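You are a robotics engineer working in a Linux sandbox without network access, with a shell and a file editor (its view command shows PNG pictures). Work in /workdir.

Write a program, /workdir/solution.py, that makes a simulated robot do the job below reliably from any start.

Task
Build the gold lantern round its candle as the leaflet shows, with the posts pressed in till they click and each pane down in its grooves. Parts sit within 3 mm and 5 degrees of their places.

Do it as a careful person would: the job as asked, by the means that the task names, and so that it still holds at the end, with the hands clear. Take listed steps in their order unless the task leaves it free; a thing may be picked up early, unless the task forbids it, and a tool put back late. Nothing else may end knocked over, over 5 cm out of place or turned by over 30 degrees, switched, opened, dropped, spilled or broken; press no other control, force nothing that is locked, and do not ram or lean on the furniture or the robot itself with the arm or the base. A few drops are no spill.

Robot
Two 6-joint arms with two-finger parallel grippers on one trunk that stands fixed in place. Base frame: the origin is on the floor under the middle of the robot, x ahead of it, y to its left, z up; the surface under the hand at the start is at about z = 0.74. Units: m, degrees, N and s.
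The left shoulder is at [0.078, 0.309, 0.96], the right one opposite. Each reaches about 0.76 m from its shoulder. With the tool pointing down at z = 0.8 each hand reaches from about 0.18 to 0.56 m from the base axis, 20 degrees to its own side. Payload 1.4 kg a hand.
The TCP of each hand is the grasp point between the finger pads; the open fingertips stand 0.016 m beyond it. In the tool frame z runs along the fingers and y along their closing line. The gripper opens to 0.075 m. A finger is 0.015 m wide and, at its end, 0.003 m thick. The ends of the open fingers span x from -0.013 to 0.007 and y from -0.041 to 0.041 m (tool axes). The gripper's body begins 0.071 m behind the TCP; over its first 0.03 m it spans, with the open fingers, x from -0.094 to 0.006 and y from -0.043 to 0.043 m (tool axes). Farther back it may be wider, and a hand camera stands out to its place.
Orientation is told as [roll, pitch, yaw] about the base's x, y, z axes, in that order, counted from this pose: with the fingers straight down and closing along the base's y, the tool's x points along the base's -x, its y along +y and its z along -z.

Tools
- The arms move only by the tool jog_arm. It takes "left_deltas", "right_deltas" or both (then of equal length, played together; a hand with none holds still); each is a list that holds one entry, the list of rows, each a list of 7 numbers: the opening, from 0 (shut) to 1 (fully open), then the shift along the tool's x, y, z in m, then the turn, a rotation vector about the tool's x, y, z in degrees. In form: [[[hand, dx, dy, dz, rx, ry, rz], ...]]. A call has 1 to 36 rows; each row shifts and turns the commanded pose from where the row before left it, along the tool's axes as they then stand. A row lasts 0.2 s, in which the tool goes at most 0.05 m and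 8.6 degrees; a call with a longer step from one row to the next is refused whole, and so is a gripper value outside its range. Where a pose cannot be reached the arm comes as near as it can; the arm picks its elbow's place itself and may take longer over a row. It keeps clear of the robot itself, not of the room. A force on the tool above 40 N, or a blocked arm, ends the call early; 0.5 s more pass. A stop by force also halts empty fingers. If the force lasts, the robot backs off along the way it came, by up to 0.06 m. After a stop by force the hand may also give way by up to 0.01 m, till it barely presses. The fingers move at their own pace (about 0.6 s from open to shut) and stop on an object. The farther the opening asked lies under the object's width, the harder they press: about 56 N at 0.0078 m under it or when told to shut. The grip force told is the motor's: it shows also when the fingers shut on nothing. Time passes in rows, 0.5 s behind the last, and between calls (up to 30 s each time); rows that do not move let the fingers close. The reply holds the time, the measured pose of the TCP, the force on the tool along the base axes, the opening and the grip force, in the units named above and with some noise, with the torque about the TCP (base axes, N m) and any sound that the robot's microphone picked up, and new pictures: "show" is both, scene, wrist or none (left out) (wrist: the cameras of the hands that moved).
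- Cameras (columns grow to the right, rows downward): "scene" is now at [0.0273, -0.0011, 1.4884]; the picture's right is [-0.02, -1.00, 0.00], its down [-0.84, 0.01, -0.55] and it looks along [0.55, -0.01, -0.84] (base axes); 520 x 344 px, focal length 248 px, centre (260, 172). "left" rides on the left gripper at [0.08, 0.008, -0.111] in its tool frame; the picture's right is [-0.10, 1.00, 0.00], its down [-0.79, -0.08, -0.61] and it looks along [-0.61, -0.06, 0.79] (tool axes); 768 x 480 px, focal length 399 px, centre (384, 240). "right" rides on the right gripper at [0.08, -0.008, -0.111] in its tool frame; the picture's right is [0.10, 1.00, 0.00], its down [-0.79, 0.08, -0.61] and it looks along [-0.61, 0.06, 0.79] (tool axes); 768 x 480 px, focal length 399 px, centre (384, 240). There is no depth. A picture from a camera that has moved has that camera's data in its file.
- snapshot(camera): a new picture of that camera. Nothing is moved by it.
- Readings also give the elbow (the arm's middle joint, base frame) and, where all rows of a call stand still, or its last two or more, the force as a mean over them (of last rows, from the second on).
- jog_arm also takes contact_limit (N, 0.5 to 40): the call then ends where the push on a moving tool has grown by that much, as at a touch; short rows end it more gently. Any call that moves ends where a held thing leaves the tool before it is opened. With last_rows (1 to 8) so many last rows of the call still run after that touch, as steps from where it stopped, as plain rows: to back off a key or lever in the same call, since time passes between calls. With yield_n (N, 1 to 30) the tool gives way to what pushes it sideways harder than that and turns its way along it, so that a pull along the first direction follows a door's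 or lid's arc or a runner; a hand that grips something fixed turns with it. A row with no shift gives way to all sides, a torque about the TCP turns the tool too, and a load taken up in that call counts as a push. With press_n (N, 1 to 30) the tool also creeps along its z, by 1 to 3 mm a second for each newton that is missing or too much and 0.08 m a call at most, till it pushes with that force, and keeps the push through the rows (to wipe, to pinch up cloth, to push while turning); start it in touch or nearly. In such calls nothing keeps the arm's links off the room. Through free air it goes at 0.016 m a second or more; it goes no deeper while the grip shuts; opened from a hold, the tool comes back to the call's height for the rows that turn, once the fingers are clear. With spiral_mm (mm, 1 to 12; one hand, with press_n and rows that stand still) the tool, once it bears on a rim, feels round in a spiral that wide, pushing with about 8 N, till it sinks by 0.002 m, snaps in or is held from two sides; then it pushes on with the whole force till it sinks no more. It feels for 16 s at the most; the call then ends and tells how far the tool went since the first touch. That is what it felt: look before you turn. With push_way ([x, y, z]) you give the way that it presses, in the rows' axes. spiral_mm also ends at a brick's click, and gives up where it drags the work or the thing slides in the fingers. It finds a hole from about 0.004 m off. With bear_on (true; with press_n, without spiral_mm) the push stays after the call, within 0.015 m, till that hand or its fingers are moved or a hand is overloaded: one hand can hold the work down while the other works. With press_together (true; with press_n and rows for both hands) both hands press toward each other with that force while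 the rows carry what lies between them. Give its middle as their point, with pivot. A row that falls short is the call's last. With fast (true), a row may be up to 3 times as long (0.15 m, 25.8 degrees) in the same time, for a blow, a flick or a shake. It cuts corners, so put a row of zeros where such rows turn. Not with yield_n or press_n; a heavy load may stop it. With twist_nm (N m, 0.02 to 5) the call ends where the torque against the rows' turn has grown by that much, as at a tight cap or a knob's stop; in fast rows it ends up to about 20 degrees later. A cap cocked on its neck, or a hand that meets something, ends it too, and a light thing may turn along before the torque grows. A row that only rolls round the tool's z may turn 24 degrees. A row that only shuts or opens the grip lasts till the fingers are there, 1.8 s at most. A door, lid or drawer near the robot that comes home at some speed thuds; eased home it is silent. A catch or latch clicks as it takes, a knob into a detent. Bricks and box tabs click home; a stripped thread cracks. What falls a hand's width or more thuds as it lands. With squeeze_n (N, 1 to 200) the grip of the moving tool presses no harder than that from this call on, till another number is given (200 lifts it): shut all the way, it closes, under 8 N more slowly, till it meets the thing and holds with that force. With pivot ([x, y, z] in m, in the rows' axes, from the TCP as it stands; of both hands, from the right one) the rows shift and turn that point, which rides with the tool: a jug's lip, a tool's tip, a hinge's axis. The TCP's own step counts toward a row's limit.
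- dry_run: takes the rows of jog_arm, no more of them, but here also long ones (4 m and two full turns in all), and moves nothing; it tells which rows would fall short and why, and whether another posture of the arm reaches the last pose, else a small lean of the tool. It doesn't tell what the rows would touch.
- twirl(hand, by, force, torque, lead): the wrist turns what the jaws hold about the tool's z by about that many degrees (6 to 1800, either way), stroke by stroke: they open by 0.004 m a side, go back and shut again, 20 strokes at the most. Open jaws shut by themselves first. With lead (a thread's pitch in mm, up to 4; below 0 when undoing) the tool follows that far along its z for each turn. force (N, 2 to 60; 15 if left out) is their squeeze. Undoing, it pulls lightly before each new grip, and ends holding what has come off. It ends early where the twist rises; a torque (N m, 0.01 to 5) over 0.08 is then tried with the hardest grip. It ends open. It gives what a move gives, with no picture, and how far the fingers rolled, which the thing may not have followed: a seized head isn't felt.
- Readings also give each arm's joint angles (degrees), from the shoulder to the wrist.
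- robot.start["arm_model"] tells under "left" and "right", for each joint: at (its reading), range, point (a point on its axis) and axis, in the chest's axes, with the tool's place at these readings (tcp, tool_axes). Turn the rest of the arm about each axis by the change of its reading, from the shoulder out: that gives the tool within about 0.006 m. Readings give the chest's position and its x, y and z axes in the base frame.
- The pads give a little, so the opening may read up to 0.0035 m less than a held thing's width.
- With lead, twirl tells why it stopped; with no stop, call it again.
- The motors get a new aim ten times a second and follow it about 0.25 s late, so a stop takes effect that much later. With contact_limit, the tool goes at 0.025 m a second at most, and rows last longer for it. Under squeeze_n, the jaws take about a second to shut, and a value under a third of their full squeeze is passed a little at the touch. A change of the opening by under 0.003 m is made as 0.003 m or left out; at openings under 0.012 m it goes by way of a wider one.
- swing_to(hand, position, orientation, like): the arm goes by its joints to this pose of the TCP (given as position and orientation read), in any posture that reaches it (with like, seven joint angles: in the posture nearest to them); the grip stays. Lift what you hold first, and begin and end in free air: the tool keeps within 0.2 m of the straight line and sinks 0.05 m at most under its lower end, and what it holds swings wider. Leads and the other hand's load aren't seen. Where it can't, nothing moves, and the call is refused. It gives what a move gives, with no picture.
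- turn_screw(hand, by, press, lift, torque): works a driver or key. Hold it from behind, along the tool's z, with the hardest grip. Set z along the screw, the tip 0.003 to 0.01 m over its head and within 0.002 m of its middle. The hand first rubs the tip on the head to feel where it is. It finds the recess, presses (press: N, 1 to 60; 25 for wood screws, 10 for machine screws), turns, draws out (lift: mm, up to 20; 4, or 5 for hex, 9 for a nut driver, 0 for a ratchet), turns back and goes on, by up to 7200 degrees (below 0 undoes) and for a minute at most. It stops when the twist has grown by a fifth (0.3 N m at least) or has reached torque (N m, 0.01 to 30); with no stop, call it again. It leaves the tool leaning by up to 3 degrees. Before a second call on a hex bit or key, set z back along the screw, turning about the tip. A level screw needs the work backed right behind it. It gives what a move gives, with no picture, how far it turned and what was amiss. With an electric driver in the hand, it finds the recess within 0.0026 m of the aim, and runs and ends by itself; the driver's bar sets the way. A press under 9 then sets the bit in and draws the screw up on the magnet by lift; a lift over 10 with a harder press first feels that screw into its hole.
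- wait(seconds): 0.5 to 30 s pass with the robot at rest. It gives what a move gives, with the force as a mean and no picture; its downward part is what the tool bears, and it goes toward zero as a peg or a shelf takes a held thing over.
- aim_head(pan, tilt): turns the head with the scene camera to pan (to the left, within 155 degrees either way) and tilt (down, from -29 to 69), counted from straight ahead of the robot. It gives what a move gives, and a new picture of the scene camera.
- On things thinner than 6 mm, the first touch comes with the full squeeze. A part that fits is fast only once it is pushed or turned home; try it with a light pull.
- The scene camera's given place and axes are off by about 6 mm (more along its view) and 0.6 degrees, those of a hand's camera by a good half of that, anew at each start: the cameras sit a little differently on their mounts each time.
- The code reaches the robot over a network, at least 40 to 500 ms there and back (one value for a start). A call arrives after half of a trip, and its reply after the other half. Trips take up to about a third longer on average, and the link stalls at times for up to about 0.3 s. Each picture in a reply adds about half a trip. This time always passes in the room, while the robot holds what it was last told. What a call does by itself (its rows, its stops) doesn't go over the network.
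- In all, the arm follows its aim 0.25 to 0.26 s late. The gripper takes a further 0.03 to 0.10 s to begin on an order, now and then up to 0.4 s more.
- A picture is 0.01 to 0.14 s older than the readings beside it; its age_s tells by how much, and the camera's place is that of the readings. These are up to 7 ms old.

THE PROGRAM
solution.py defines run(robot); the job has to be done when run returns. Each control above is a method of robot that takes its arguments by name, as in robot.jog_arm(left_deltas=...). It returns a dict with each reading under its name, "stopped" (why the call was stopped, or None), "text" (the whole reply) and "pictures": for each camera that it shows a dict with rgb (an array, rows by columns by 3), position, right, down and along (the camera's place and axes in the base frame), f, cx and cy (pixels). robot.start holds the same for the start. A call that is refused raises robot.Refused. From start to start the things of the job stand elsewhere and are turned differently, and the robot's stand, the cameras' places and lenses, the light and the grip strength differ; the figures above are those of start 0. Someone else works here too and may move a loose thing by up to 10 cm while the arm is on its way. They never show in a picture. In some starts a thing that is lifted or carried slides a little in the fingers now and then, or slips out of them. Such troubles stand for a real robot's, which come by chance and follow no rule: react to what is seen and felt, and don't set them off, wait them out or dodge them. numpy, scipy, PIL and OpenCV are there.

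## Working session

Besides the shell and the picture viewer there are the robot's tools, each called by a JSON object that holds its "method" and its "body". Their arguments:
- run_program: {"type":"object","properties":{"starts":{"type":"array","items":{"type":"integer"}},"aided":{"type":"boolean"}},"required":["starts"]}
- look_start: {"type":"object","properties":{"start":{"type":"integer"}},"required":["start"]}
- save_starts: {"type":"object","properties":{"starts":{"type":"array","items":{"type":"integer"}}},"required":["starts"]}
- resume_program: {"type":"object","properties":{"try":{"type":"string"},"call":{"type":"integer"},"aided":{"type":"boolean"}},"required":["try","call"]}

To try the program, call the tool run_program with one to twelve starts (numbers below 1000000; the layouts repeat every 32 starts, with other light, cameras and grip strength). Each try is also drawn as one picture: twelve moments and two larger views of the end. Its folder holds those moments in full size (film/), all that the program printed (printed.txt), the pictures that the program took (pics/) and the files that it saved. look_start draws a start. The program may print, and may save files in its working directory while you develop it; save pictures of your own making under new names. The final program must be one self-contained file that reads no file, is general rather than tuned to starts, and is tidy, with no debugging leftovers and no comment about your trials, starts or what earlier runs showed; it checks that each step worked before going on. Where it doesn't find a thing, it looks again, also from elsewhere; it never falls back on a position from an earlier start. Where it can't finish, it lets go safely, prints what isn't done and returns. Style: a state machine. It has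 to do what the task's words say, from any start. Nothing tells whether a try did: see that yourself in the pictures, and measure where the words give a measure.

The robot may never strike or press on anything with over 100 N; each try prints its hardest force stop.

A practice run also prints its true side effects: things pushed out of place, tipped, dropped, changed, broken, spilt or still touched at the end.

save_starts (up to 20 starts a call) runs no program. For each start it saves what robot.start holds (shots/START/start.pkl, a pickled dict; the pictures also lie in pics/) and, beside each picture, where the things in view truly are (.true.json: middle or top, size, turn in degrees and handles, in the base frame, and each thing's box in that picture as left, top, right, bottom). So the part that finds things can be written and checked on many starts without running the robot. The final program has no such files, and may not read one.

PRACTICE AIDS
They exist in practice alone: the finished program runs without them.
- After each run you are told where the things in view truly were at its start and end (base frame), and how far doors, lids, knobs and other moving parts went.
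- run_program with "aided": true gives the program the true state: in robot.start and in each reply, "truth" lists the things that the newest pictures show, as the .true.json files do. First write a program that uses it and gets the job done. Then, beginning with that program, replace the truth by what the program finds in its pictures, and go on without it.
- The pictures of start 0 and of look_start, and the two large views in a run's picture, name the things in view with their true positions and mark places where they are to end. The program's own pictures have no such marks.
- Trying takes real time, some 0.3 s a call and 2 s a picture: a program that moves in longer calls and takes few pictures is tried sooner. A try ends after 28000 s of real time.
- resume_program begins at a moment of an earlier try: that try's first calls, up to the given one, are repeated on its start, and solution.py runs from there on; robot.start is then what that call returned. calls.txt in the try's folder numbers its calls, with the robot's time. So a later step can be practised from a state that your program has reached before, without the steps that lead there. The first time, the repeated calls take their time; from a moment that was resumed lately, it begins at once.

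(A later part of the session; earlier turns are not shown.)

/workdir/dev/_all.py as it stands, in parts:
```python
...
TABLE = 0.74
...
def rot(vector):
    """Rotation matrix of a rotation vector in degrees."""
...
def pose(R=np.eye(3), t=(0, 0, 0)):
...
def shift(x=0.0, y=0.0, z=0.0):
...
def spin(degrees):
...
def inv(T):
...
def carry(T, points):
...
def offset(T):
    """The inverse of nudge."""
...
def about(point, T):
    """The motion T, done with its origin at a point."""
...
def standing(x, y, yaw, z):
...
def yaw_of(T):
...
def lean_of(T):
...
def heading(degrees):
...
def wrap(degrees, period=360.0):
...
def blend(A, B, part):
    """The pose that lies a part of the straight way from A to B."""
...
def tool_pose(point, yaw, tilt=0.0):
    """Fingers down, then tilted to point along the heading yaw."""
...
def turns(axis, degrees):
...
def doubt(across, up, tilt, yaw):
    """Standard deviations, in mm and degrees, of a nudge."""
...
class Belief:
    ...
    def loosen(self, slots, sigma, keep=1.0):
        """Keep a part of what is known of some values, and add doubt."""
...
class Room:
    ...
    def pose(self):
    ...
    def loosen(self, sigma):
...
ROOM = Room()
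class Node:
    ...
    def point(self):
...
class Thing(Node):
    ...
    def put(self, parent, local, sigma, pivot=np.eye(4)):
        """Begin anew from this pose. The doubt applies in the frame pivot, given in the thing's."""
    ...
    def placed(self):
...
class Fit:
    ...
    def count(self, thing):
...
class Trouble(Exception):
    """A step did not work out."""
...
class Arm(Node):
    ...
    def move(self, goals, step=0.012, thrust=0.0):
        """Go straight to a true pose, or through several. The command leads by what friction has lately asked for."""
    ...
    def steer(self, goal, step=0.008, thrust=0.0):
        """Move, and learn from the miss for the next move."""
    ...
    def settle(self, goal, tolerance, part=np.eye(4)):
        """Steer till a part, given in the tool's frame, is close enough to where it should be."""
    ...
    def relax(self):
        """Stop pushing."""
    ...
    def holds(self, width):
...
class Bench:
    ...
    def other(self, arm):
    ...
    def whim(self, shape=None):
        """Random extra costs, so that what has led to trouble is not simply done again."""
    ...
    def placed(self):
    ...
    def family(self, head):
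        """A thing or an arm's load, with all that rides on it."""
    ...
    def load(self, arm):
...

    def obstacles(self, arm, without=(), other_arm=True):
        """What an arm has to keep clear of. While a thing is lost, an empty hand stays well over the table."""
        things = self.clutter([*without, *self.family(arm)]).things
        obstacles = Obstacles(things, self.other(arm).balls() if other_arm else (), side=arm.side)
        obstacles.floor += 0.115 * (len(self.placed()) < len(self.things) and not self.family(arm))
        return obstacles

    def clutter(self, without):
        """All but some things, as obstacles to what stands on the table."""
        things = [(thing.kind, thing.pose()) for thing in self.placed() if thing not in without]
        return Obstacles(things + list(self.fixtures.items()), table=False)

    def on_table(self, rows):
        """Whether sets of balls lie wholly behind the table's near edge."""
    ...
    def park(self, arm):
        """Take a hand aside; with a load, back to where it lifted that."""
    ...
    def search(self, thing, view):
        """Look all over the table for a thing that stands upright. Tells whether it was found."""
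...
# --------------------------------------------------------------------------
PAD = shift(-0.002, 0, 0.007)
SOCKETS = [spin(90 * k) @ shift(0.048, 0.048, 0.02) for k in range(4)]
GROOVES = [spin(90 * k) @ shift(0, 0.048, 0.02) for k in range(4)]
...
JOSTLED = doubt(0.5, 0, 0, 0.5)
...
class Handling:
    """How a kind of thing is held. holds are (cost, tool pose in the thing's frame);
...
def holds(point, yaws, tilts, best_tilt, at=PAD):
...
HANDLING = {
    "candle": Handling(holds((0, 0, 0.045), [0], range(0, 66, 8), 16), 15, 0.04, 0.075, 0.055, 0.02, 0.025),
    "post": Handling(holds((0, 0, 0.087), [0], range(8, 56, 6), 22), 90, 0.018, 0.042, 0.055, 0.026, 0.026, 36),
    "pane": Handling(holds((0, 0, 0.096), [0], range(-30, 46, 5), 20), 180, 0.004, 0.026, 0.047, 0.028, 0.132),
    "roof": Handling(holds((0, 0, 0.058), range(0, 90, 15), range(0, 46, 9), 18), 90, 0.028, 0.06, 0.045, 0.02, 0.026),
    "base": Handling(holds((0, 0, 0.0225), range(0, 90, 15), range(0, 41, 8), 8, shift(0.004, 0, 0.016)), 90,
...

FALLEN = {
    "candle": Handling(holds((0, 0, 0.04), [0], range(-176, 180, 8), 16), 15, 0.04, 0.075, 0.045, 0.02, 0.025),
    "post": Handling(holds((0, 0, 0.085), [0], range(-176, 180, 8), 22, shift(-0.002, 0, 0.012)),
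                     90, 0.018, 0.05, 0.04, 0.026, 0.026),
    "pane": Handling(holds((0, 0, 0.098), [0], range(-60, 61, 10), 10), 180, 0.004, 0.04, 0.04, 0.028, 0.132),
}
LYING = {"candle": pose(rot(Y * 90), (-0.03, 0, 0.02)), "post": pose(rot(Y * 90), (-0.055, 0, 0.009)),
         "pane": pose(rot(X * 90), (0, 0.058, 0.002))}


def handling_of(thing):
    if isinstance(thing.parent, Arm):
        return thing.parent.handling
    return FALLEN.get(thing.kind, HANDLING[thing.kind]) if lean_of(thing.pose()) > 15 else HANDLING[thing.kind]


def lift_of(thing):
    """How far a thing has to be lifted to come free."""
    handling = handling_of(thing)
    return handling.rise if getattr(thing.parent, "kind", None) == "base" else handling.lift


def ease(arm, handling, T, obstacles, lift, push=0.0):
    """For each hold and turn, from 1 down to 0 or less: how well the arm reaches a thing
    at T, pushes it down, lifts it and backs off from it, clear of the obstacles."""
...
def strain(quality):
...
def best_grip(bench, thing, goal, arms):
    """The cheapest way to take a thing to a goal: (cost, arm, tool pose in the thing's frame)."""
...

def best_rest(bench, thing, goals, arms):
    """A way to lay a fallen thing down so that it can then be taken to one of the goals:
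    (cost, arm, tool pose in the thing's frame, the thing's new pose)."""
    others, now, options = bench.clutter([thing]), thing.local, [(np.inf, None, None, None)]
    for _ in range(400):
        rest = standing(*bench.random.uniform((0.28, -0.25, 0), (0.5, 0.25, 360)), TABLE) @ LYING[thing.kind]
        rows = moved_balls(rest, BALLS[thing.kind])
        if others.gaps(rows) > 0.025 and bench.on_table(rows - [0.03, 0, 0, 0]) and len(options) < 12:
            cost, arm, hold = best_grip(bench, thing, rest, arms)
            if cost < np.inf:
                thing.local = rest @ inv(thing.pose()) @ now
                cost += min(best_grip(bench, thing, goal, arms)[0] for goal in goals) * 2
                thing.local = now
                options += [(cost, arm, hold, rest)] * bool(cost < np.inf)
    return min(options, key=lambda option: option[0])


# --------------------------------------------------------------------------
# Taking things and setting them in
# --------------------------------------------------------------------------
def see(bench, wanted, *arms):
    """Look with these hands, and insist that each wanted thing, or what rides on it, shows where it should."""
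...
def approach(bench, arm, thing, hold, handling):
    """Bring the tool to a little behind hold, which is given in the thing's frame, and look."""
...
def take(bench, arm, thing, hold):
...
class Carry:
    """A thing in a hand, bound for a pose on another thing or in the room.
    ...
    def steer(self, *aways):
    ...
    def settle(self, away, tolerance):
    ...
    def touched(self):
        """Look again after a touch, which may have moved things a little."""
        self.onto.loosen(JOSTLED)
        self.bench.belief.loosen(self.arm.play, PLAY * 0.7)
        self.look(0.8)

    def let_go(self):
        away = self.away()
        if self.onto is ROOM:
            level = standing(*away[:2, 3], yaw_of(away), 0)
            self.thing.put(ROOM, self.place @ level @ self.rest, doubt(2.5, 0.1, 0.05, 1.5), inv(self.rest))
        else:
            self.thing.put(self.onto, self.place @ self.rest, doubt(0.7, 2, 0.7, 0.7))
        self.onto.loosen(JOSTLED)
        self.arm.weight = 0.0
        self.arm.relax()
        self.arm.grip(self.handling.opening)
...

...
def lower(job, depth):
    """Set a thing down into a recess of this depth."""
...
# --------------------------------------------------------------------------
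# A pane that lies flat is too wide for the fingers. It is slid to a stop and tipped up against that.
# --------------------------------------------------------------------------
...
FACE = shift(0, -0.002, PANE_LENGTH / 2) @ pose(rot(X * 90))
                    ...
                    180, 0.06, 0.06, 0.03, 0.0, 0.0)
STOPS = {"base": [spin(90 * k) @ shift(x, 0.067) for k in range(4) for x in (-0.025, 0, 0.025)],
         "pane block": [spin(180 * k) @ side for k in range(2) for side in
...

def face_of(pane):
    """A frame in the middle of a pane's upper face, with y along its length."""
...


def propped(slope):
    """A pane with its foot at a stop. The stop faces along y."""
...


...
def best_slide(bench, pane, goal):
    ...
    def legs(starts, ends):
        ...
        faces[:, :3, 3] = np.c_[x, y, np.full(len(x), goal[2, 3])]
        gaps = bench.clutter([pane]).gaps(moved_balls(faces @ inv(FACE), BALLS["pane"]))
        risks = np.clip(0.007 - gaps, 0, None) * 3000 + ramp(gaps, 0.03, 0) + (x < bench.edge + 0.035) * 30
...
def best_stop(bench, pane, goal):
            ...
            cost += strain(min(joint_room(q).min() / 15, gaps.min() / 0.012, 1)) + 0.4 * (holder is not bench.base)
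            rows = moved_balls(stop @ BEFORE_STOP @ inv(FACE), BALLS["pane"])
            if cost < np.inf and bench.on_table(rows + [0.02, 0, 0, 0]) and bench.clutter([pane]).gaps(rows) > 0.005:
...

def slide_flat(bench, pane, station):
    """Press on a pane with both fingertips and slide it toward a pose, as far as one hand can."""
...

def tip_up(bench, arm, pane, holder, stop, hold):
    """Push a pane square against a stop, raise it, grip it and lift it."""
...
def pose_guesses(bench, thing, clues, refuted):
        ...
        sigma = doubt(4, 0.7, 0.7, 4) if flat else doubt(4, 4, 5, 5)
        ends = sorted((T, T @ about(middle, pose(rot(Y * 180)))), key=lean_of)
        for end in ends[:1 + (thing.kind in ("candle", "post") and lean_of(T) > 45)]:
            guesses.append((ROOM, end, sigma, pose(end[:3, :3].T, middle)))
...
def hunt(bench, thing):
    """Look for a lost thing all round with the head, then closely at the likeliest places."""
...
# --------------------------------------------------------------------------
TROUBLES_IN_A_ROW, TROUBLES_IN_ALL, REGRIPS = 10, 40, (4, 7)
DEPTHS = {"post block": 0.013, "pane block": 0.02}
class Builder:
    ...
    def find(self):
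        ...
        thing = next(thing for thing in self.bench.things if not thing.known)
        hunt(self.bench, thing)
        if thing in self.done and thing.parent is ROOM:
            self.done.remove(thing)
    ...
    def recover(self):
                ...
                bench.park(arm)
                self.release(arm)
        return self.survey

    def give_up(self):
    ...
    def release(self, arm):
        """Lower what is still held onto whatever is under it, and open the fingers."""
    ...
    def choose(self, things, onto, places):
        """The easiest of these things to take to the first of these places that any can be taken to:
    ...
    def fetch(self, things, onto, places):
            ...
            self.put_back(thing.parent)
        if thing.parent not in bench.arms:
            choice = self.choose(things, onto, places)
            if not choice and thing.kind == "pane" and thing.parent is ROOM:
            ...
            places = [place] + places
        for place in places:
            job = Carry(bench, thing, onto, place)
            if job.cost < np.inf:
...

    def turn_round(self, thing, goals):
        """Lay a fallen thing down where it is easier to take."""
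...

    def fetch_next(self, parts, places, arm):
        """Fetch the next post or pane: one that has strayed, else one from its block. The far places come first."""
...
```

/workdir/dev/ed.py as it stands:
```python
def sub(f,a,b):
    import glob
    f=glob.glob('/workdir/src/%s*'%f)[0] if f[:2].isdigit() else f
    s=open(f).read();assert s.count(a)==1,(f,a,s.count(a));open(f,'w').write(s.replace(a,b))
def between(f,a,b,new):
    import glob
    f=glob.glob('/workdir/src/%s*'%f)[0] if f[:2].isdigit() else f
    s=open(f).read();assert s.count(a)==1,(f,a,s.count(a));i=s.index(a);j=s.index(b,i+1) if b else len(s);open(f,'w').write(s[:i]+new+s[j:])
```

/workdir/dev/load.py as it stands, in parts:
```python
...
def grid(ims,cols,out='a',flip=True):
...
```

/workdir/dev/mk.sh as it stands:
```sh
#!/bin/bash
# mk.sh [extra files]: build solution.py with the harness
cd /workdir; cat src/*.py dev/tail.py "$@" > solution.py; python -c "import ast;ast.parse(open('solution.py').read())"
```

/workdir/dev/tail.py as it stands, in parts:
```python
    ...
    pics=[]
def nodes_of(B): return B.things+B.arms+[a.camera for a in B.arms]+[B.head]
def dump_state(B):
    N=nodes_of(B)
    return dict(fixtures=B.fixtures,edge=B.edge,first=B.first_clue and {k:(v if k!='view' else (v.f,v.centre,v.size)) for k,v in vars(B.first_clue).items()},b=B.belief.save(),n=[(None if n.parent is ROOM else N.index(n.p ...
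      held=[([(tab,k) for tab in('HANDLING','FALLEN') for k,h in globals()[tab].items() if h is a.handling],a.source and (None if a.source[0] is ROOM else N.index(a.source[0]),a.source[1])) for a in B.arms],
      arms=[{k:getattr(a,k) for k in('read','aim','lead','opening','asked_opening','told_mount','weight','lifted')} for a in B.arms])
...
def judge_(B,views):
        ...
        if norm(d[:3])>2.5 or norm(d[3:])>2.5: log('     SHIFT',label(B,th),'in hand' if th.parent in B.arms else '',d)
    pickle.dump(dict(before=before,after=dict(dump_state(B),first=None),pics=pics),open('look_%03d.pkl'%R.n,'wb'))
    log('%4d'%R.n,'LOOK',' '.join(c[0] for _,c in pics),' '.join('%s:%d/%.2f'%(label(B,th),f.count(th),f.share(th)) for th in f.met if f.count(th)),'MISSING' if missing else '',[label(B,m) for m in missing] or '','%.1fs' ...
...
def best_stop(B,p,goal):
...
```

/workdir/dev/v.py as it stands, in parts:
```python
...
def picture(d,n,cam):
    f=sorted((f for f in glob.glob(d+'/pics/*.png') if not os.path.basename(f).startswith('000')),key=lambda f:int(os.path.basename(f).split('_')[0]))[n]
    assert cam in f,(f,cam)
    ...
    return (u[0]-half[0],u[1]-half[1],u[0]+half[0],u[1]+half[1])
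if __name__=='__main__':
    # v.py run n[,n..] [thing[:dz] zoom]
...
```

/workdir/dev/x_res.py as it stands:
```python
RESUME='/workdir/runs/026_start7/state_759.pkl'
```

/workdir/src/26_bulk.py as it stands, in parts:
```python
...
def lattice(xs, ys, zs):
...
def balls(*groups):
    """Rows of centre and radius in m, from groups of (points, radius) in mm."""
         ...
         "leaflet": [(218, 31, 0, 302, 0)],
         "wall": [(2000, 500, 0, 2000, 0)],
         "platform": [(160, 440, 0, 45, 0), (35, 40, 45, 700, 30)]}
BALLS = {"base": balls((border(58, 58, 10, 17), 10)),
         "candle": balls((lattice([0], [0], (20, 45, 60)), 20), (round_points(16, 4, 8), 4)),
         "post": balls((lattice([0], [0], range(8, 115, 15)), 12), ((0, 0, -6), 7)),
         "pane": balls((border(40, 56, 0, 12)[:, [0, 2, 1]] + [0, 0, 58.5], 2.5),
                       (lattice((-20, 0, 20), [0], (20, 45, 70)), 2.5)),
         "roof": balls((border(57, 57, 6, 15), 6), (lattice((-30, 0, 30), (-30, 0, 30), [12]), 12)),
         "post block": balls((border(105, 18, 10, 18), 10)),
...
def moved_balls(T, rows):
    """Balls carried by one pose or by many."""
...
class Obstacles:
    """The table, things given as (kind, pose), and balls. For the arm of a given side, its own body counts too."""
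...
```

View /workdir/runs/035_start61/film.png

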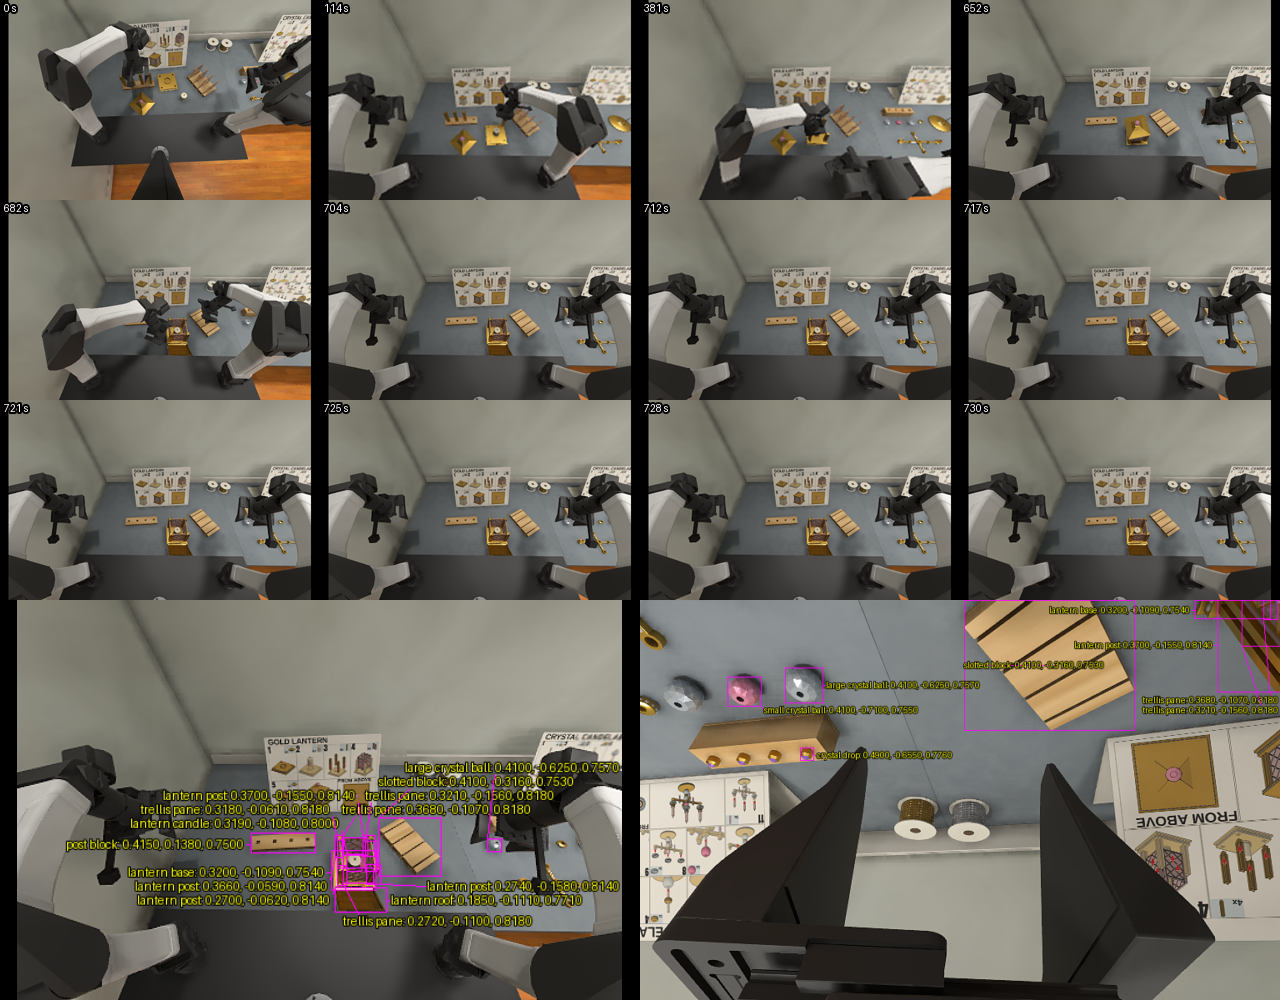

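```bash
cd /workdir/dev; cat > pv.py <<'E'
# pv.py RUN_START call call ... : pictures of the looks at these calls
from load import *
r,s=sys.argv[1].split('_');d=W+'runs/%03d_start%s/'%(int(r),s)
P=sorted(glob.glob(d+'pics/*.png'),key=lambda f:int(os.path.basename(f).split('_')[0]))
def files(n):
    L=pickle.load(open(d+'look_%03d.pkl'%n,'rb'))
    names=[f for f in P if int(os.path.basename(f).split('_')[0])>0]
    return [names[i] for i,c in L['pics']]
if __name__=='__main__':
    ims=[]
    for n in map(int,sys.argv[2:]):
        for f in files(n):
            im=cv2.imread(f)
            if 'scene' in f: im=cv2.resize(im[60:300,100:420],(640,480))
            else: im=im[::-1,::-1][:,64:704].copy()
            cv2.putText(im,'%d %s'%(n,os.path.basename(f)),(4,20),0,.6,(0,255,255),2);ims.append(cv2.resize(im,None,fx=.75,fy=.75,interpolation=cv2.INTER_AREA))
    grid(ims,3,flip=False)
E
ls ../runs/035_start61/pics | head -8; cat v.py | head -20
```

```text
000_left.json
000_left.png
000_right.json
000_right.png
000_scene.json
000_scene.png
005_scene.json
005_scene.png
from load import *
import _all
src=open(W+'dev/tail.py').read()
exec(src[src.index('def nodes_of'):src.index('_judge=')])
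def rundir(r):
    a,_,b=str(r).partition('_');return sorted(glob.glob(W+'runs/%03d_start'%int(a)+(b or '*')))[0]
def picture(d,n,cam):
    f=sorted((f for f in glob.glob(d+'/pics/*.png') if not os.path.basename(f).startswith('000')),key=lambda f:int(os.path.basename(f).split('_')[0]))[n]
    assert cam in f,(f,cam)
    j=json.load(open(f[:-4]+'.json'));rgb=cv2.imread(f)[...,::-1].copy()
    return dict(j,rgb=rgb)
_B=[]
def bench0():
    if not _B: _B.append(Bench(Fake(shot(0))))
    return _B[0]
def open_look(r,n,when='before'):
    d=rundir(r);L=pickle.load(open(f'{d}/look_{n:03d}.pkl','rb'));B=bench0();load_state(B,L[when])
    P=[picture(d,k,c) for k,c in L['pics']]
    V=[View(p,B.head,2.0) if c=='scene' else View(p,getattr(B,c).camera) for p,(k,c) in zip(P,L['pics'])]
    return B,V,P,L
```

```bash
cd /workdir/dev; python pv.py 35_61 591 595 597 609 619 && echo ok
```

```text
ok
```

View /workdir/view/a.png

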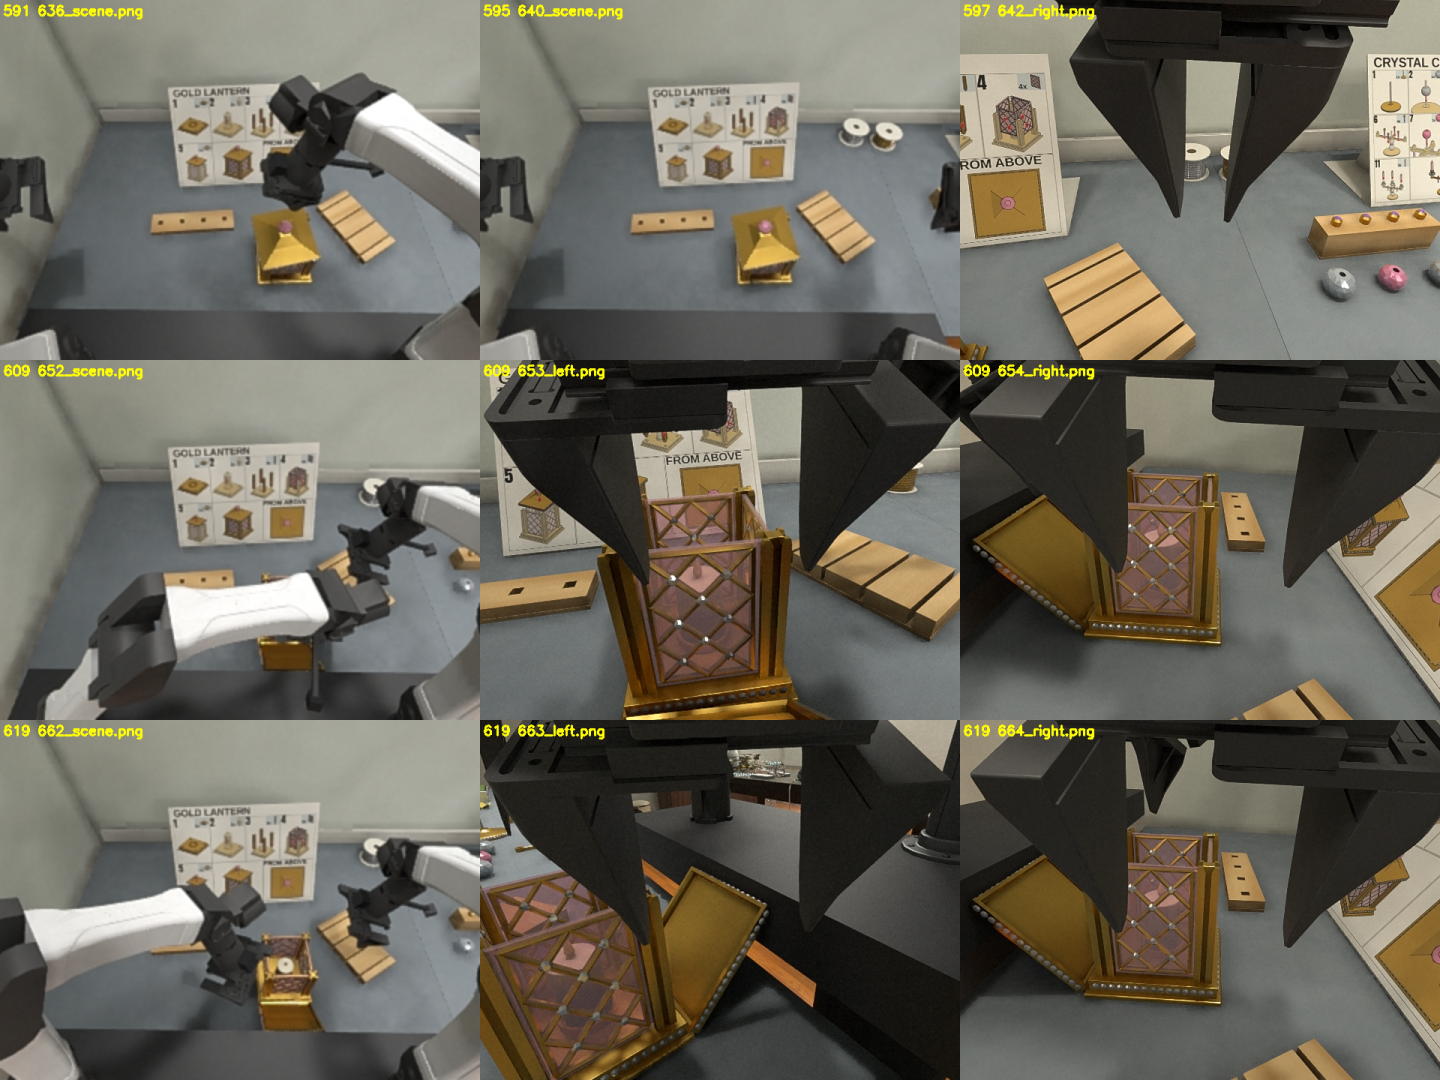

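```bash
cd /workdir/runs; for d in 0[1-3]*; do grep -H "SHIFT.*in hand" $d/log.txt 2>/dev/null | python3 -c "
import sys,re
for l in sys.stdin:
    v=[float(x) for x in re.search(r'\[(.*)\]',l).group(1).split()]
    if sum(a*a for a in v[:3])**.5>5: print(l.split('/')[0],l.split('SHIFT')[1].split()[0],v)
"; done; echo; grep -H "left the tool" 0*/log.txt | grep " rows " | sed 's/  */ /g; s/stopped in/ /' | cut -c1-150; ls -d 0[1-3]* | wc -l
```

```text
022_start12 pane1 [-0.39, -4.87, -11.3, -1.95, -0.98, -1.39]
022_start2 pane1 [-1.38, 1.91, -13.84, 1.28, 1.3, -1.3]
022_start9 roof [-6.28, 2.41, 0.0, 0.4, -0.25, -0.04]
022_start9 roof [6.13, -2.56, -0.17, -0.64, 0.41, 0.08]
023_start21 pane2 [0.75, -0.08, -11.13, -0.03, -0.47, 0.0]
023_start21 pane3 [-5.17, -0.08, -0.51, -0.01, 1.27, -0.08]
023_start5 pane3 [-9.72, 0.07, -2.41, 0.01, 0.21, -0.11]
025_start0 post0 [-7.37, 0.03, -0.2, 0.0, 0.32, -0.0]
025_start7 post3 [-7.38, -0.07, 0.23, -0.03, 4.44, 0.03]
026_start7 post0 [-4.75, -0.06, 4.19, -0.01, 0.93, -0.03]
026_start7 post0 [0.65, 0.01, -5.12, 0.0, -0.16, -0.02]
026_start7 pane0 [5.23, 0.05, -1.53, 0.02, -2.44, -0.01]
032_start7 pane3 [3.52, -0.01, -3.6, -0.02, -1.77, 0.04]
033_start34 pane2 [5.94, 0.12, 2.29, -0.02, 0.95, 0.08]
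033_start34 pane3 [6.72, 0.09, -0.8, 0.02, -1.57, 0.03]
033_start37 pane1 [-11.39, 0.02, -0.43, 0.0, 1.79, -0.14]
033_start37 pane3 [11.96, 0.03, 0.13, 0.01, -3.81, -0.08]
034_start20 pane1 [-5.66, 0.0, -2.42, 0.01, 2.89, 0.07]
034_start22 post1 [0.02, 2.84, -4.54, 1.32, -0.01, 0.06]
035_start55 pane1 [2.01, 0.05, -6.0, 0.01, 0.02, 0.03]
035_start55 pane2 [4.87, 0.01, -4.59, -0.01, -0.91, 0.04]
035_start56 pane2 [-1.19, 0.0, -5.44, 0.01, 1.43, 0.07]
035_start61 candle [-0.74, -1.27, -4.87, -1.04, 0.61, 0.0]
035_start61 post1 [-21.08, -0.25, -1.6, -0.08, 13.22, -0.01]
035_start61 post1 [-21.53, -0.25, -0.22, -0.08, 12.57, -0.01]
035_start61 post1 [-18.31, -0.33, 2.54, -0.13, 10.83, -0.03]
035_start61 post1 [-7.89, -0.33, 2.14, -0.16, 5.14, -0.06]

019_start0/log.txt: 39 t64.8 l 12 rows sum [ 129.1 -129.4 -63.3] at [396.4 35.6 855.8] F [1.1, -0.5, 0.8] op 0.0   row 5 (left hand): the held thing l
019_start2/log.txt: 63 t93.5 l 36 rows sum [-140. -170.7 -142.9] at [ 475.6 -54.6 1029.2] F [-1.3, 0.0, -0.7] op 0.0   row 36 (left hand): the held th
023_start12/log.txt: 465 t529.6 l 18 rows sum [-315.4 17.7 -73. ] at [289.7 283.9 906.3] F [2.0, 0.3, -0.3] op 0.0   row 5 (left hand): the held thing
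023_start12/log.txt: 484 t550.8 l 4 rows sum [ -5.5 -0.8 -21.3] at [245.4 300. 826.2] F [-0.4, -0.5, 0.5] op 0.0   row 4 (left hand): the held thing l
024_start5/log.txt: 20 t34.4 r 9 rows sum [-57.3 144.8 -34.6] at [443.1 -23. 856.4] F [-1.1, -0.8, 1.1] op 0.0   row 7 (right hand): the held thing le
026_start7/log.txt: 737 t840.0 r 36 rows sum [ 176.6 205.4 -219.8] at [ 392.9 -206. 986.4] F [1.4, 0.0, 0.0] op 0.0   row 22 (right hand): the held th
027_start7/log.txt: 13 t885.7 r 5 rows sum [0 0 0] at [ 288.8 -251. 756.2] F [1.2, -0.6, 2.1] op 0.0   row 4 (right hand): the held thing left the too
033_start34/log.txt: 23 t34.1 l 3 rows sum [19.9 -0.5 -3.6] at [328.7 -67.9 814.3] F [-0.3, -0.3, -0.9] op 0.0   row 3 (left hand): the held thing lef
034_start15/log.txt: 72 t83.0 l 12 rows sum [ 58.7 -191.3 -29.9] at [401.6 -44. 897.2] F [-0.4, 1.3, -0.6] op 0.0   row 8 (left hand): the held thing 
035_start61/log.txt: 587 t642.8 r 22 rows sum [ 186.8 42.4 -211.5] at [ 320.5 -105.8 1029.2] F [1.5, 0.7, 1.4] op 0.0   row 19 (right hand): the held 
76
```

```bash
cd /workdir/dev; mkdir -p ../old/s035; cp ../src/*.py ../old/s035/; cat > e.py <<'E'
from ed import *
sub('26','''         "wall": [''','''         "heap": [(105, 105, 0, 215, 30)],
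         "wall": [''')
sub('26','''(lattice((-30, 0, 30), (-30, 0, 30), [12]), 12)),''','''(lattice((-30, 0, 30), (-30, 0, 30), [12]), 12),
                       (lattice([0], [0], (30, 58.7)), 13.6)),''')
between('48','    def obstacles(self','    def clutter','''    def obstacles(self, arm, without=(), other_arm=True):
        """What an arm has to keep clear of. A lost thing may lie anywhere, on the lantern too."""
        things = self.clutter([*without, *self.family(arm)]).things
        obstacles = Obstacles(things, self.other(arm).balls() if other_arm else (), side=arm.side)
        if len(self.placed()) < len(self.things) and not self.family(arm):
            obstacles.floor += 0.115
            obstacles.things.append(("heap", self.base.pose()))
        return obstacles

''')
sub('52','''range(0, 46, 9), 18), 90, 0.028, 0.06, 0.045, 0.02, 0.026),''','''range(0, 46, 9), 18, DEEP), 90,
                     0.028, 0.06, 0.05, 0.02, 0.026),''')
sub('52','PAD = shift(-0.002, 0, 0.007)\n','PAD, DEEP = shift(-0.002, 0, 0.007), shift(-0.0035, 0, 0.0025)\n')
between('52','FALLEN = {','def lift_of','''FALLEN = {
    "candle": Handling(holds((0, 0, 0.04), [0], range(-176, 180, 8), 16), 15, 0.04, 0.07, 0.045, 0.02, 0.025),
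    "post": Handling(holds((0, 0, 0.085), [0], range(-176, 180, 8), 22, shift(-0.002, 0, 0.012)),
                     90, 0.018, 0.038, 0.04, 0.026, 0.026),
    "pane": Handling(holds((0, 0, 0.098), [0], range(-60, 61, 10), 10), 180, 0.004, 0.04, 0.04, 0.028, 0.132),
    "roof": Handling(holds((0, 0, 0.058), range(0, 90, 15), range(-18, 64, 9), 18), 90, 0.028, 0.06, 0.045, 0.02, 0.026),
}
ROOF_SLOPE = pose(rot(Y * 111.7), (0.0578, 0, 0.0078))
BY_THE_RIM = Handling([(abs(tilt) / 60, ROOF_SLOPE @ tool_pose((0, 0, 0), yaw, tilt))
                       for yaw in (-90, 90) for tilt in range(-15, 31, 15)], 90, 0.0105, 0.04, 0.05, 0.02, 0.02)
LYING = {"candle": pose(rot(Y * 90), (-0.03, 0, 0.02)), "post": pose(rot(Y * 90), (-0.055, 0, 0.009)),
         "pane": pose(rot(X * 90), (0, 0.058, 0.002)), "roof": pose(rot(Y * 133.1), (0.01, 0, 0.0537))}
PROPPED_ROOF = about((0.063, 0, 0), pose(rot(Y * 48)))


def handling_of(thing):
    if isinstance(thing.parent, Arm):
        return thing.parent.handling
    if thing.kind == "roof" and lean_of(thing.pose()) > 85:
        return BY_THE_RIM
    return FALLEN.get(thing.kind, HANDLING[thing.kind]) if lean_of(thing.pose()) > 15 else HANDLING[thing.kind]


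''')
sub('58','''        ends = sorted((T, T @ about(middle, pose(rot(Y * 180)))), key=lean_of)
''','''        ends = [T] if thing.kind == "roof" else sorted((T, T @ about(middle, pose(rot(Y * 180)))), key=lean_of)
''')
E
python e.py; cat > t.py <<'E'
from load import *
print(moved_balls(LYING['roof'],BALLS['roof'])[-1], carry(LYING['roof'],[(.0636,0,.0106),(.063,0,0),(-.063,0,0)])*1000)
print(BY_THE_RIM.holds[1]*[1,1,1,1000])
H=BY_THE_RIM.holds[1]
print(carry(inv(H),[(.0636,0,.0106),(.063,0,0),(.03,0,.024),(.043,0,.008)])*1000)
E
python t.py
```

```text
[0.05 0.   0.01 0.01] [[-25.72   0.     0.02]
 [-33.05   0.     7.7 ]
 [ 53.05   0.    99.7 ]]
[[   0.     -0.37   -0.93   57.8 ]
 [   1.      0.      0.      0.  ]
 [   0.     -0.93    0.37    7.8 ]
 [   0.      0.      0.   1000.  ]]
[[ 0.   -4.75 -4.35]
 [-0.    5.32 -7.72]
 [ 0.   -4.77 31.82]
 [-0.    5.29 13.83]]
```

```bash
cd /workdir/dev; cat > e.py <<'E'
from ed import *
between('57','# A pane that lies flat is too wide','STOPS = {','''# What lies where the fingers cannot get round it is pressed on and slid away. A flat
# pane is too wide for them: it is slid to a stop and tipped up against that.
# --------------------------------------------------------------------------
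PANE_LENGTH, TIPS, GRIP_SLOPE, ARC = 0.117, shift(0.001, 0, 0.0155), 62, range(0, 79, 6)
FACES = {kind: shift(0, -half, middle) @ pose(rot(X * 90))
         for kind, half, middle in (("pane", 0.002, PANE_LENGTH / 2), ("post", 0.009, 0.055), ("candle", 0.02, 0.031))}
BEFORE_STOP = shift(0, PANE_LENGTH / 2 + 0.01, 0.004)


def pressing(opening, spots, depth, yaws, tilts):
    """Fingertips on a face, at some spots along it."""
    return Handling([(abs(y) * 12 + abs(tilt) / 60, tool_pose((0, y, abs(tilt) / 12000 - depth), yaw, tilt) @ inv(TIPS))
                     for y, yaw, tilt in lattice(spots, yaws, tilts)], 180, opening, opening, 0.03, 0.0, 0.0)


PRESSING = {"pane": pressing(0.06, (-0.025, 0, 0.025), 0, range(0, 180, 20), (0, 25, 45)),
            "post": pressing(0.006, (-0.04, 0, 0.04), 0, range(0, 180, 20), (-30, -15, 0, 25, 45)),
            "candle": pressing(0.028, (-0.012, 0, 0.012), 0.006, (75, 90, 105), (-30, -15, 0, 20, 40, 55))}
''')
between('57','def face_of','def propped','''def face_of(thing):
    """A frame in the middle of a lying thing's upper face, with y along its length."""
    return max(thing.pose() @ HANDLING[thing.kind].turns @ FACES[thing.kind], key=lambda face: face[2, 2])


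def under(face, kind):
    return face @ inv(FACES[kind])


''')
sub('57','faces @ inv(FACE), BALLS','under(faces, "pane"), BALLS')
sub('57','stop @ BEFORE_STOP @ inv(FACE), BALLS','under(stop @ BEFORE_STOP, "pane"), BALLS')
between('57','def slide_flat','def tip_up','''def best_press(bench, thing, station):
    """How one hand can slide a thing farthest toward a station: (cost, arm, hold, faces on the way)."""
    faces, options = np.array([blend(face_of(thing), station, part) for part in np.linspace(0, 1, 7)]), []
    handling = PRESSING[thing.kind]
    for arm in bench.arms:
        obstacles = bench.obstacles(arm, [thing], other_arm=False)
        obstacles.floor -= 0.012
        costs = strain(np.minimum.accumulate([ease(arm, handling, face, obstacles, 0) for face in faces]))[1:]
        costs += handling.costs[:, None] + bench.whim(costs.shape[1:]) - np.arange(6)[:, None, None] * 0.4
        last, hold, turn = np.unravel_index(costs.argmin(), costs.shape)
        options.append((costs.min(), arm, handling.turns[turn] @ handling.holds[hold], faces[:last + 2]))
    return min(options, key=lambda option: option[0])


def best_clearing(bench, thing):
    """A station near a lying thing where the fingers would get round it."""
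    face, others, kind, options = face_of(thing), bench.clutter([thing]), thing.kind, []
    flat = standing(*face[:2, 3], yaw_of(face), TABLE - 2 * FACES[kind][1, 3])
    for turn, length in itertools.product(range(0, 360, 30), (0.035, 0.06, 0.09, 0.13)):
        moves = np.array([pose(t=heading(turn) * length * part) for part in np.linspace(0, 1, 8)])
        gaps, end = others.gaps(moved_balls(under(moves @ face, kind), BALLS[kind])), under(moves[-1] @ flat, kind)
        rows = moved_balls(end, BALLS[kind])
        if gaps.min() > min(0.004, gaps[0] - 0.003) and others.gaps(rows) > 0.008 and bench.on_table(rows):
            quality = max(ease(arm, FALLEN[kind], end, bench.obstacles(arm, [thing], other_arm=False), 0.02).max()
                          for arm in bench.arms)
            options.append((length * 8 - quality * 2 - min(others.gaps(rows), 0.04) * 20, moves[-1] @ flat))
    options = [(cost + best_press(bench, thing, station)[0], station)
               for cost, station in sorted(options, key=lambda option: option[0])[:6]]
    return min(options, key=lambda option: option[0], default=(0, flat))[1]


def slide_flat(bench, thing, station):
    """Press on a thing with both fingertips and slide it toward a station, as far as one hand can."""
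    (cost, arm, hold, faces), handling = best_press(bench, thing, station), PRESSING[thing.kind]
    if cost == np.inf:
        raise Trouble(f"no hand can reach the {thing.kind} to slide it")
    overturn = np.clip(yaw_of(inv(faces[0]) @ faces[-1]) / 3, -8, 8)
    approach(bench, arm, thing, inv(thing.pose()) @ faces[0] @ hold, handling)
    arm.settle(face_of(thing) @ hold @ shift(z=-0.004), 0.002)
    arm.move(face_of(thing) @ hold @ shift(z=0.001), 0.003)
    try:
        for part, face in zip(np.linspace(0, 1, len(faces)), faces):
            goal = face @ spin(overturn * part) @ hold
            arm.steer(shift(z=arm.point()[2] - goal[2, 3]) @ goal, thrust=-6 * Z)
    finally:
        thing.put(ROOM, under(blend(faces[0], face, 0.9), thing.kind), doubt(7, 0.7, 0.7, 9), FACES[thing.kind])
    arm.relax()
    arm.steer(arm.pose() @ shift(z=-handling.back), 0.012)
    see(bench, [thing], arm)


''')
between('52','def best_rest',None,'''def best_rest(bench, thing, goals, arms):
    """A way to lay a fallen thing down so that it can then be taken to one of the goals: (cost, arm, tool
    pose in the thing's frame, where to let it go, where it will lie). A roof is left to topple onto its skirt."""
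    others, now, options = bench.clutter([thing]), thing.local, [(np.inf,) + (None,) * 4]
    ends = np.array([PROPPED_ROOF, np.eye(4)] if thing.kind == "roof" else [LYING[thing.kind]] * 2)
    for _ in range(600):
        left, rest = standing(*bench.random.uniform((0.28, -0.3, 0), (0.52, 0.35, 360)), TABLE) @ ends
        rows = moved_balls(rest, BALLS[thing.kind])
        if others.gaps(rows) > 0.025 and bench.on_table(rows - [0.03, 0, 0, 0]) and len(options) < 12:
            cost, arm, hold = best_grip(bench, thing, left, arms)
            if cost < np.inf:
                thing.local = rest @ inv(thing.pose()) @ now
                cost += min(best_grip(bench, thing, goal, arms)[0] for goal in goals) * 2
                thing.local = now
                options += [(cost, arm, hold, left, rest)] * bool(cost < np.inf)
    return min(options, key=lambda option: option[0])


''')
between('56','    def let_go(self)','        self.onto.loosen(JOSTLED)\n        self.arm.weight','''    def let_go(self, topples_to=None):
        away = self.away()
        if topples_to is not None:
            self.thing.put(ROOM, topples_to, doubt(8, 0.1, 0.05, 5))
        elif self.onto is ROOM:
            level = standing(*away[:2, 3], yaw_of(away), 0)
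            self.thing.put(ROOM, self.place @ level @ self.rest, doubt(2.5, 0.1, 0.05, 1.5), inv(self.rest))
        else:
            self.thing.put(self.onto, self.place @ self.rest, doubt(0.7, 2, 0.7, 0.7))
''')
between('60','        if thing.parent not in bench.arms:\n            choice','        for place in places:\n            job = Carry','''        for count in itertools.count():
            if thing.parent in bench.arms:
                break
            choice = self.choose(things, onto, places)
            if choice:
                arm, thing, hold, place = choice
                take(bench, arm, thing, hold)
                places = [place] + places
            elif count < REARRANGEMENTS and handling_of(thing) is not HANDLING[thing.kind]:
                self.rearrange(thing, [onto.pose() @ place for place in places])
            else:
                raise Trouble(f"no hand can take a {thing.kind} to its place")
''')
between('60','    def turn_round','    def fetch_next','''    def rearrange(self, thing, goals):
        """One step to make a fallen thing easier to take: lay it down elsewhere, slide it, or tip it up."""
        bench = self.bench
        if thing.kind == "pane":
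            cost, holder, stop, arm, hold, station = best_stop(bench, thing, goals[0])
            if cost == np.inf:
                raise Trouble("there is no stop to tip the pane up against")
            x, y, z, _, _, yaw = offset(inv(stop @ BEFORE_STOP) @ face_of(thing))
            if max(abs(x) / 14, abs(y) / 14, z / 4, abs(wrap(yaw, 180)) / 14) < 1:
                return tip_up(bench, arm, thing, holder, stop, hold)
            return slide_flat(bench, thing, station)
        cost, arm, hold, left, rest = best_rest(bench, thing, goals, bench.arms)
        if cost < np.inf:
            take(bench, arm, thing, hold)
            job = Carry(bench, thing, ROOM, left)
            lower(job, 0.0)
            job.let_go(rest if thing is bench.roof else None)
        elif thing.kind in PRESSING:
            slide_flat(bench, thing, best_clearing(bench, thing))
        else:
            raise Trouble(f"no hand can take the fallen {thing.kind}")

''')
sub('60','TROUBLES_IN_A_ROW, TROUBLES_IN_ALL, REGRIPS = 10, 40, (4, 7)','TROUBLES_IN_A_ROW, TROUBLES_IN_ALL, REGRIPS, REARRANGEMENTS = 10, 40, (4, 7), 8')
sub('60','''                self.release(arm)
        return self.survey
''','''                self.release(arm)
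        return self.find if any(thing.misses and not thing.known for thing in bench.things) else self.survey
''')
sub('60','''        hunt(self.bench, thing)
''','''        for arm in self.bench.arms:
            self.bench.park(arm)
        hunt(self.bench, thing)
''')
E
python e.py; grep -n "FACE\b" ../src/*.py ../dev/tail.py; sed -i "s/for tab in('HANDLING','FALLEN') for k,h in globals()\[tab\].items() if h is a.handling/for tab in('HANDLING','FALLEN','RIMS') for k,h in globals()[tab].items() if h is a.handling/; s/^def nodes_of(B)/def nodes_of(B)/" tail.py; sed -i "s/^def dump_state(B):/RIMS={'r':BY_THE_RIM}\ndef dump_state(B):/" tail.py; python -c "import load"
```

```text
../src/26_bulk.py:40:PLATFORM, NEAREST_WALL, WALL_FACE = shift(z=0.85), 0.41, shift(y=0.5)
../src/32_search.py:51:    return {"wall": shift(y=ys[np.cumsum(bluish).argmax()]) @ WALL_FACE}
../src/48_bench.py:19:        self.fixtures = {"platform": PLATFORM, "wall": shift(y=NEAREST_WALL) @ WALL_FACE}
../src/48_bench.py:156:        y = min(0.4 * SIDES[arm.side], (self.fixtures["wall"] @ inv(WALL_FACE))[1, 3] - 0.12)
```

```bash
cd /workdir/dev; cat > res.sh <<'E'
#!/bin/bash
# res.sh RUN_START CALL [extra]
r=${1%_*}; s=${1#*_}; c=$2; shift 2
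echo "RESUME='/workdir/runs/$(printf %03d $((10#$r)))_start$s/state_$(printf %03d $((10#$c))).pkl'" > /workdir/dev/x_res.py
/workdir/dev/mk.sh dev/x_res.py "$@"; cat /workdir/dev/x_res.py
E
chmod +x res.sh; ./res.sh 35_61 587; grep STATE ../runs/034_start15/log.txt | head -12;  grep STATE ../runs/034_start20/log.txt | tail -32 | head -8;  grep STATE ../runs/034_start22/log.txt | tail -32 | head -8
```

```text
RESUME='/workdir/runs/035_start61/state_587.pkl'
   0 t STATE survey
   8 t STATE site_base
  32 t STATE set_candle
  57 t STATE set_post
  72 t STATE recover
  73 t STATE survey
  81 t STATE find
  93 t STATE set_post
  93 t STATE recover
  94 t STATE survey
 104 t STATE set_post
 104 t STATE recover
 483 t STATE set_pane
 533 t STATE set_pane
 582 t STATE set_roof
 601 t STATE recover
 604 t STATE survey
 612 t STATE find
 648 t STATE set_roof
 648 t STATE recover
 479 t STATE set_pane
 530 t STATE set_pane
 582 t STATE set_roof
 604 t STATE recover
 606 t STATE survey
 614 t STATE find
 665 t STATE recover
 667 t STATE survey
```

{"method": "resume_program", "body": {"try": "035_start61", "call": 587}}

```text
start 61: the program ran to its end; ended at 724 s after 65 calls; force stops 0; side effects: none; picture: runs/036_start61/film.png
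truly, at the start (base frame, m): lantern base middle [0.433, -0.072, 0.754], turned -83.0 degrees; lantern candle middle [0.298, -0.171, 0.78], turned 7.0 degrees; lantern roof middle [0.267, 0.111, 0.776], turned -132.0 degrees; trellis pane middle [0.346, -0.355, 0.804], turned -59.0 degrees; trellis pane middle [0.389, -0.329, 0.804], turned -59.0 degrees; trellis pane middle [0.431, -0.303, 0.804], turned -59.0 degrees; trellis pane middle [0.474, -0.277, 0.804], turned -59.0 degrees; lantern post middle [0.408, 0.227, 0.813], turned -86.0 degrees; lantern post middle [0.413, 0.168, 0.813], turned -86.0 degrees; lantern post middle [0.418, 0.108, 0.813], turned -86.0 degrees; lantern post middle [0.422, 0.048, 0.813], turned -86.0 degrees; post block middle [0.415, 0.138, 0.75], turned -86.0 degrees; large crystal ball middle [0.41, -0.625, 0.757], turned -90.0 degrees; slotted block middle [0.41, -0.316, 0.753], turned -59.0 degrees; small crystal ball middle [0.41, -0.71, 0.755], turned -90.0 degrees; cross arm middle [0.275, -0.775, 0.761], turned -90.0 degrees
truly, at the end (base frame, m): lantern base middle [0.319, -0.109, 0.754], turned -88.0 degrees; lantern candle middle [0.319, -0.109, 0.8], turned 67.0 degrees; lantern roof middle [0.319, -0.108, 0.908], turned -178.0 degrees; trellis pane middle [0.367, -0.106, 0.818], turned 92.0 degrees; trellis pane middle [0.317, -0.06, 0.818], turned 2.0 degrees; trellis pane middle [0.321, -0.156, 0.818], turned 2.0 degrees; trellis pane middle [0.272, -0.11, 0.818], turned 92.0 degrees; lantern post middle [0.273, -0.159, 0.814], turned -87.0 degrees; lantern post middle [0.365, -0.059, 0.814], turned -88.0 degrees; lantern post middle [0.269, -0.063, 0.814], turned -87.0 degrees; lantern post middle [0.369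, -0.155, 0.814], turned -88.0 degrees; slotted block middle [0.41, -0.316, 0.753], turned -59.0 degrees; large crystal ball middle [0.41, -0.625, 0.757], turned -90.0 degrees; post block middle [0.415, 0.138, 0.75], turned -86.0 degrees; crystal drop middle [0.49, -0.655, 0.776], turned -90.0 degrees; small crystal ball middle [0.41, -0.71, 0.755], turned -90.0 degrees
The roof has slipped out of the fingers.
The lantern is built.
calls 65 pics 26 real s 85 cpu 17
```

```bash
cd /workdir/dev; cat > res.sh <<'E'
#!/bin/bash
# res.sh RUN_START:CALL ... [dev/extra.py]
echo "RESUME={" > /workdir/dev/x_res.py; extra=""
for a in "$@"; do
  case $a in dev/*) extra="$extra $a"; continue;; esac
  c=${a#*:}; a=${a%:*}; r=${a%_*}; s=${a#*_}
  f=/workdir/runs/$(printf %03d $((10#$r)))_start$s/state_$(printf %03d $((10#$c))).pkl; [ -f $f ] || echo MISSING $f
  echo "'$s':'$f'," >> /workdir/dev/x_res.py
done
echo "}[os.getcwd().split('start')[-1].split('/')[0]]" >> /workdir/dev/x_res.py
/workdir/dev/mk.sh dev/x_res.py $extra
E
cat > x_stop.py <<'E'
_progress=Builder.progress
def progress_(b,part):
    _progress(b,part);print('placed',part.kind);b.decide=lambda:None
Builder.progress=progress_
E
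./res.sh 34_15:81 34_20:612 34_22:614 dev/x_stop.py
```

```text
(no output)
```

{"method": "resume_program", "body": {"try": "034_start15", "call": 81}}

```text
start 15: the program ran to its end; ended at 259 s after 125 calls; force stops 0; side effects: none; picture: runs/037_start15/film.png
truly, at the start (base frame, m): lantern base middle [0.43, -0.104, 0.754], turned 148.0 degrees; lantern candle middle [0.272, -0.213, 0.78], turned 62.0 degrees; lantern roof middle [0.297, 0.158, 0.776], turned -30.0 degrees; trellis pane middle [0.354, -0.412, 0.804], turned -72.0 degrees; trellis pane middle [0.402, -0.397, 0.804], turned -72.0 degrees; trellis pane middle [0.449, -0.382, 0.804], turned -72.0 degrees; trellis pane middle [0.497, -0.366, 0.804], turned -72.0 degrees; lantern post middle [0.516, 0.259, 0.813], turned -109.0 degrees; lantern post middle [0.497, 0.202, 0.813], turned -109.0 degrees; lantern post middle [0.477, 0.145, 0.813], turned -109.0 degrees; lantern post middle [0.458, 0.088, 0.813], turned -109.0 degrees; slotted block middle [0.426, -0.389, 0.753], turned -72.0 degrees; post block middle [0.487, 0.173, 0.75], turned -109.0 degrees
truly, at the end (base frame, m): lantern base middle [0.319, -0.051, 0.754], turned -177.0 degrees; lantern candle middle [0.32, -0.051, 0.8], turned 66.0 degrees; lantern roof middle [0.297, 0.158, 0.776], turned -30.0 degrees; trellis pane middle [0.354, -0.412, 0.804], turned -72.0 degrees; trellis pane middle [0.402, -0.397, 0.804], turned -72.0 degrees; trellis pane middle [0.449, -0.382, 0.804], turned -72.0 degrees; trellis pane middle [0.497, -0.366, 0.804], turned -72.0 degrees; lantern post middle [0.516, 0.259, 0.813], turned -109.0 degrees; lantern post middle [0.497, 0.202, 0.813], turned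 -109.0 degrees; lantern post middle [0.477, 0.145, 0.813], turned -109.0 degrees; lantern post middle [0.37, -0.096, 0.814], turned 93.0 degrees; post block middle [0.487, 0.173, 0.75], turned -109.0 degrees; slotted block middle [0.426, -0.389, 0.753], turned -72.0 degrees; lantern leaflet middle [0.756, -0.025, 0.873], turned -85.0 degrees
placed post
calls 125 pics 30 real s 187 cpu 32
```

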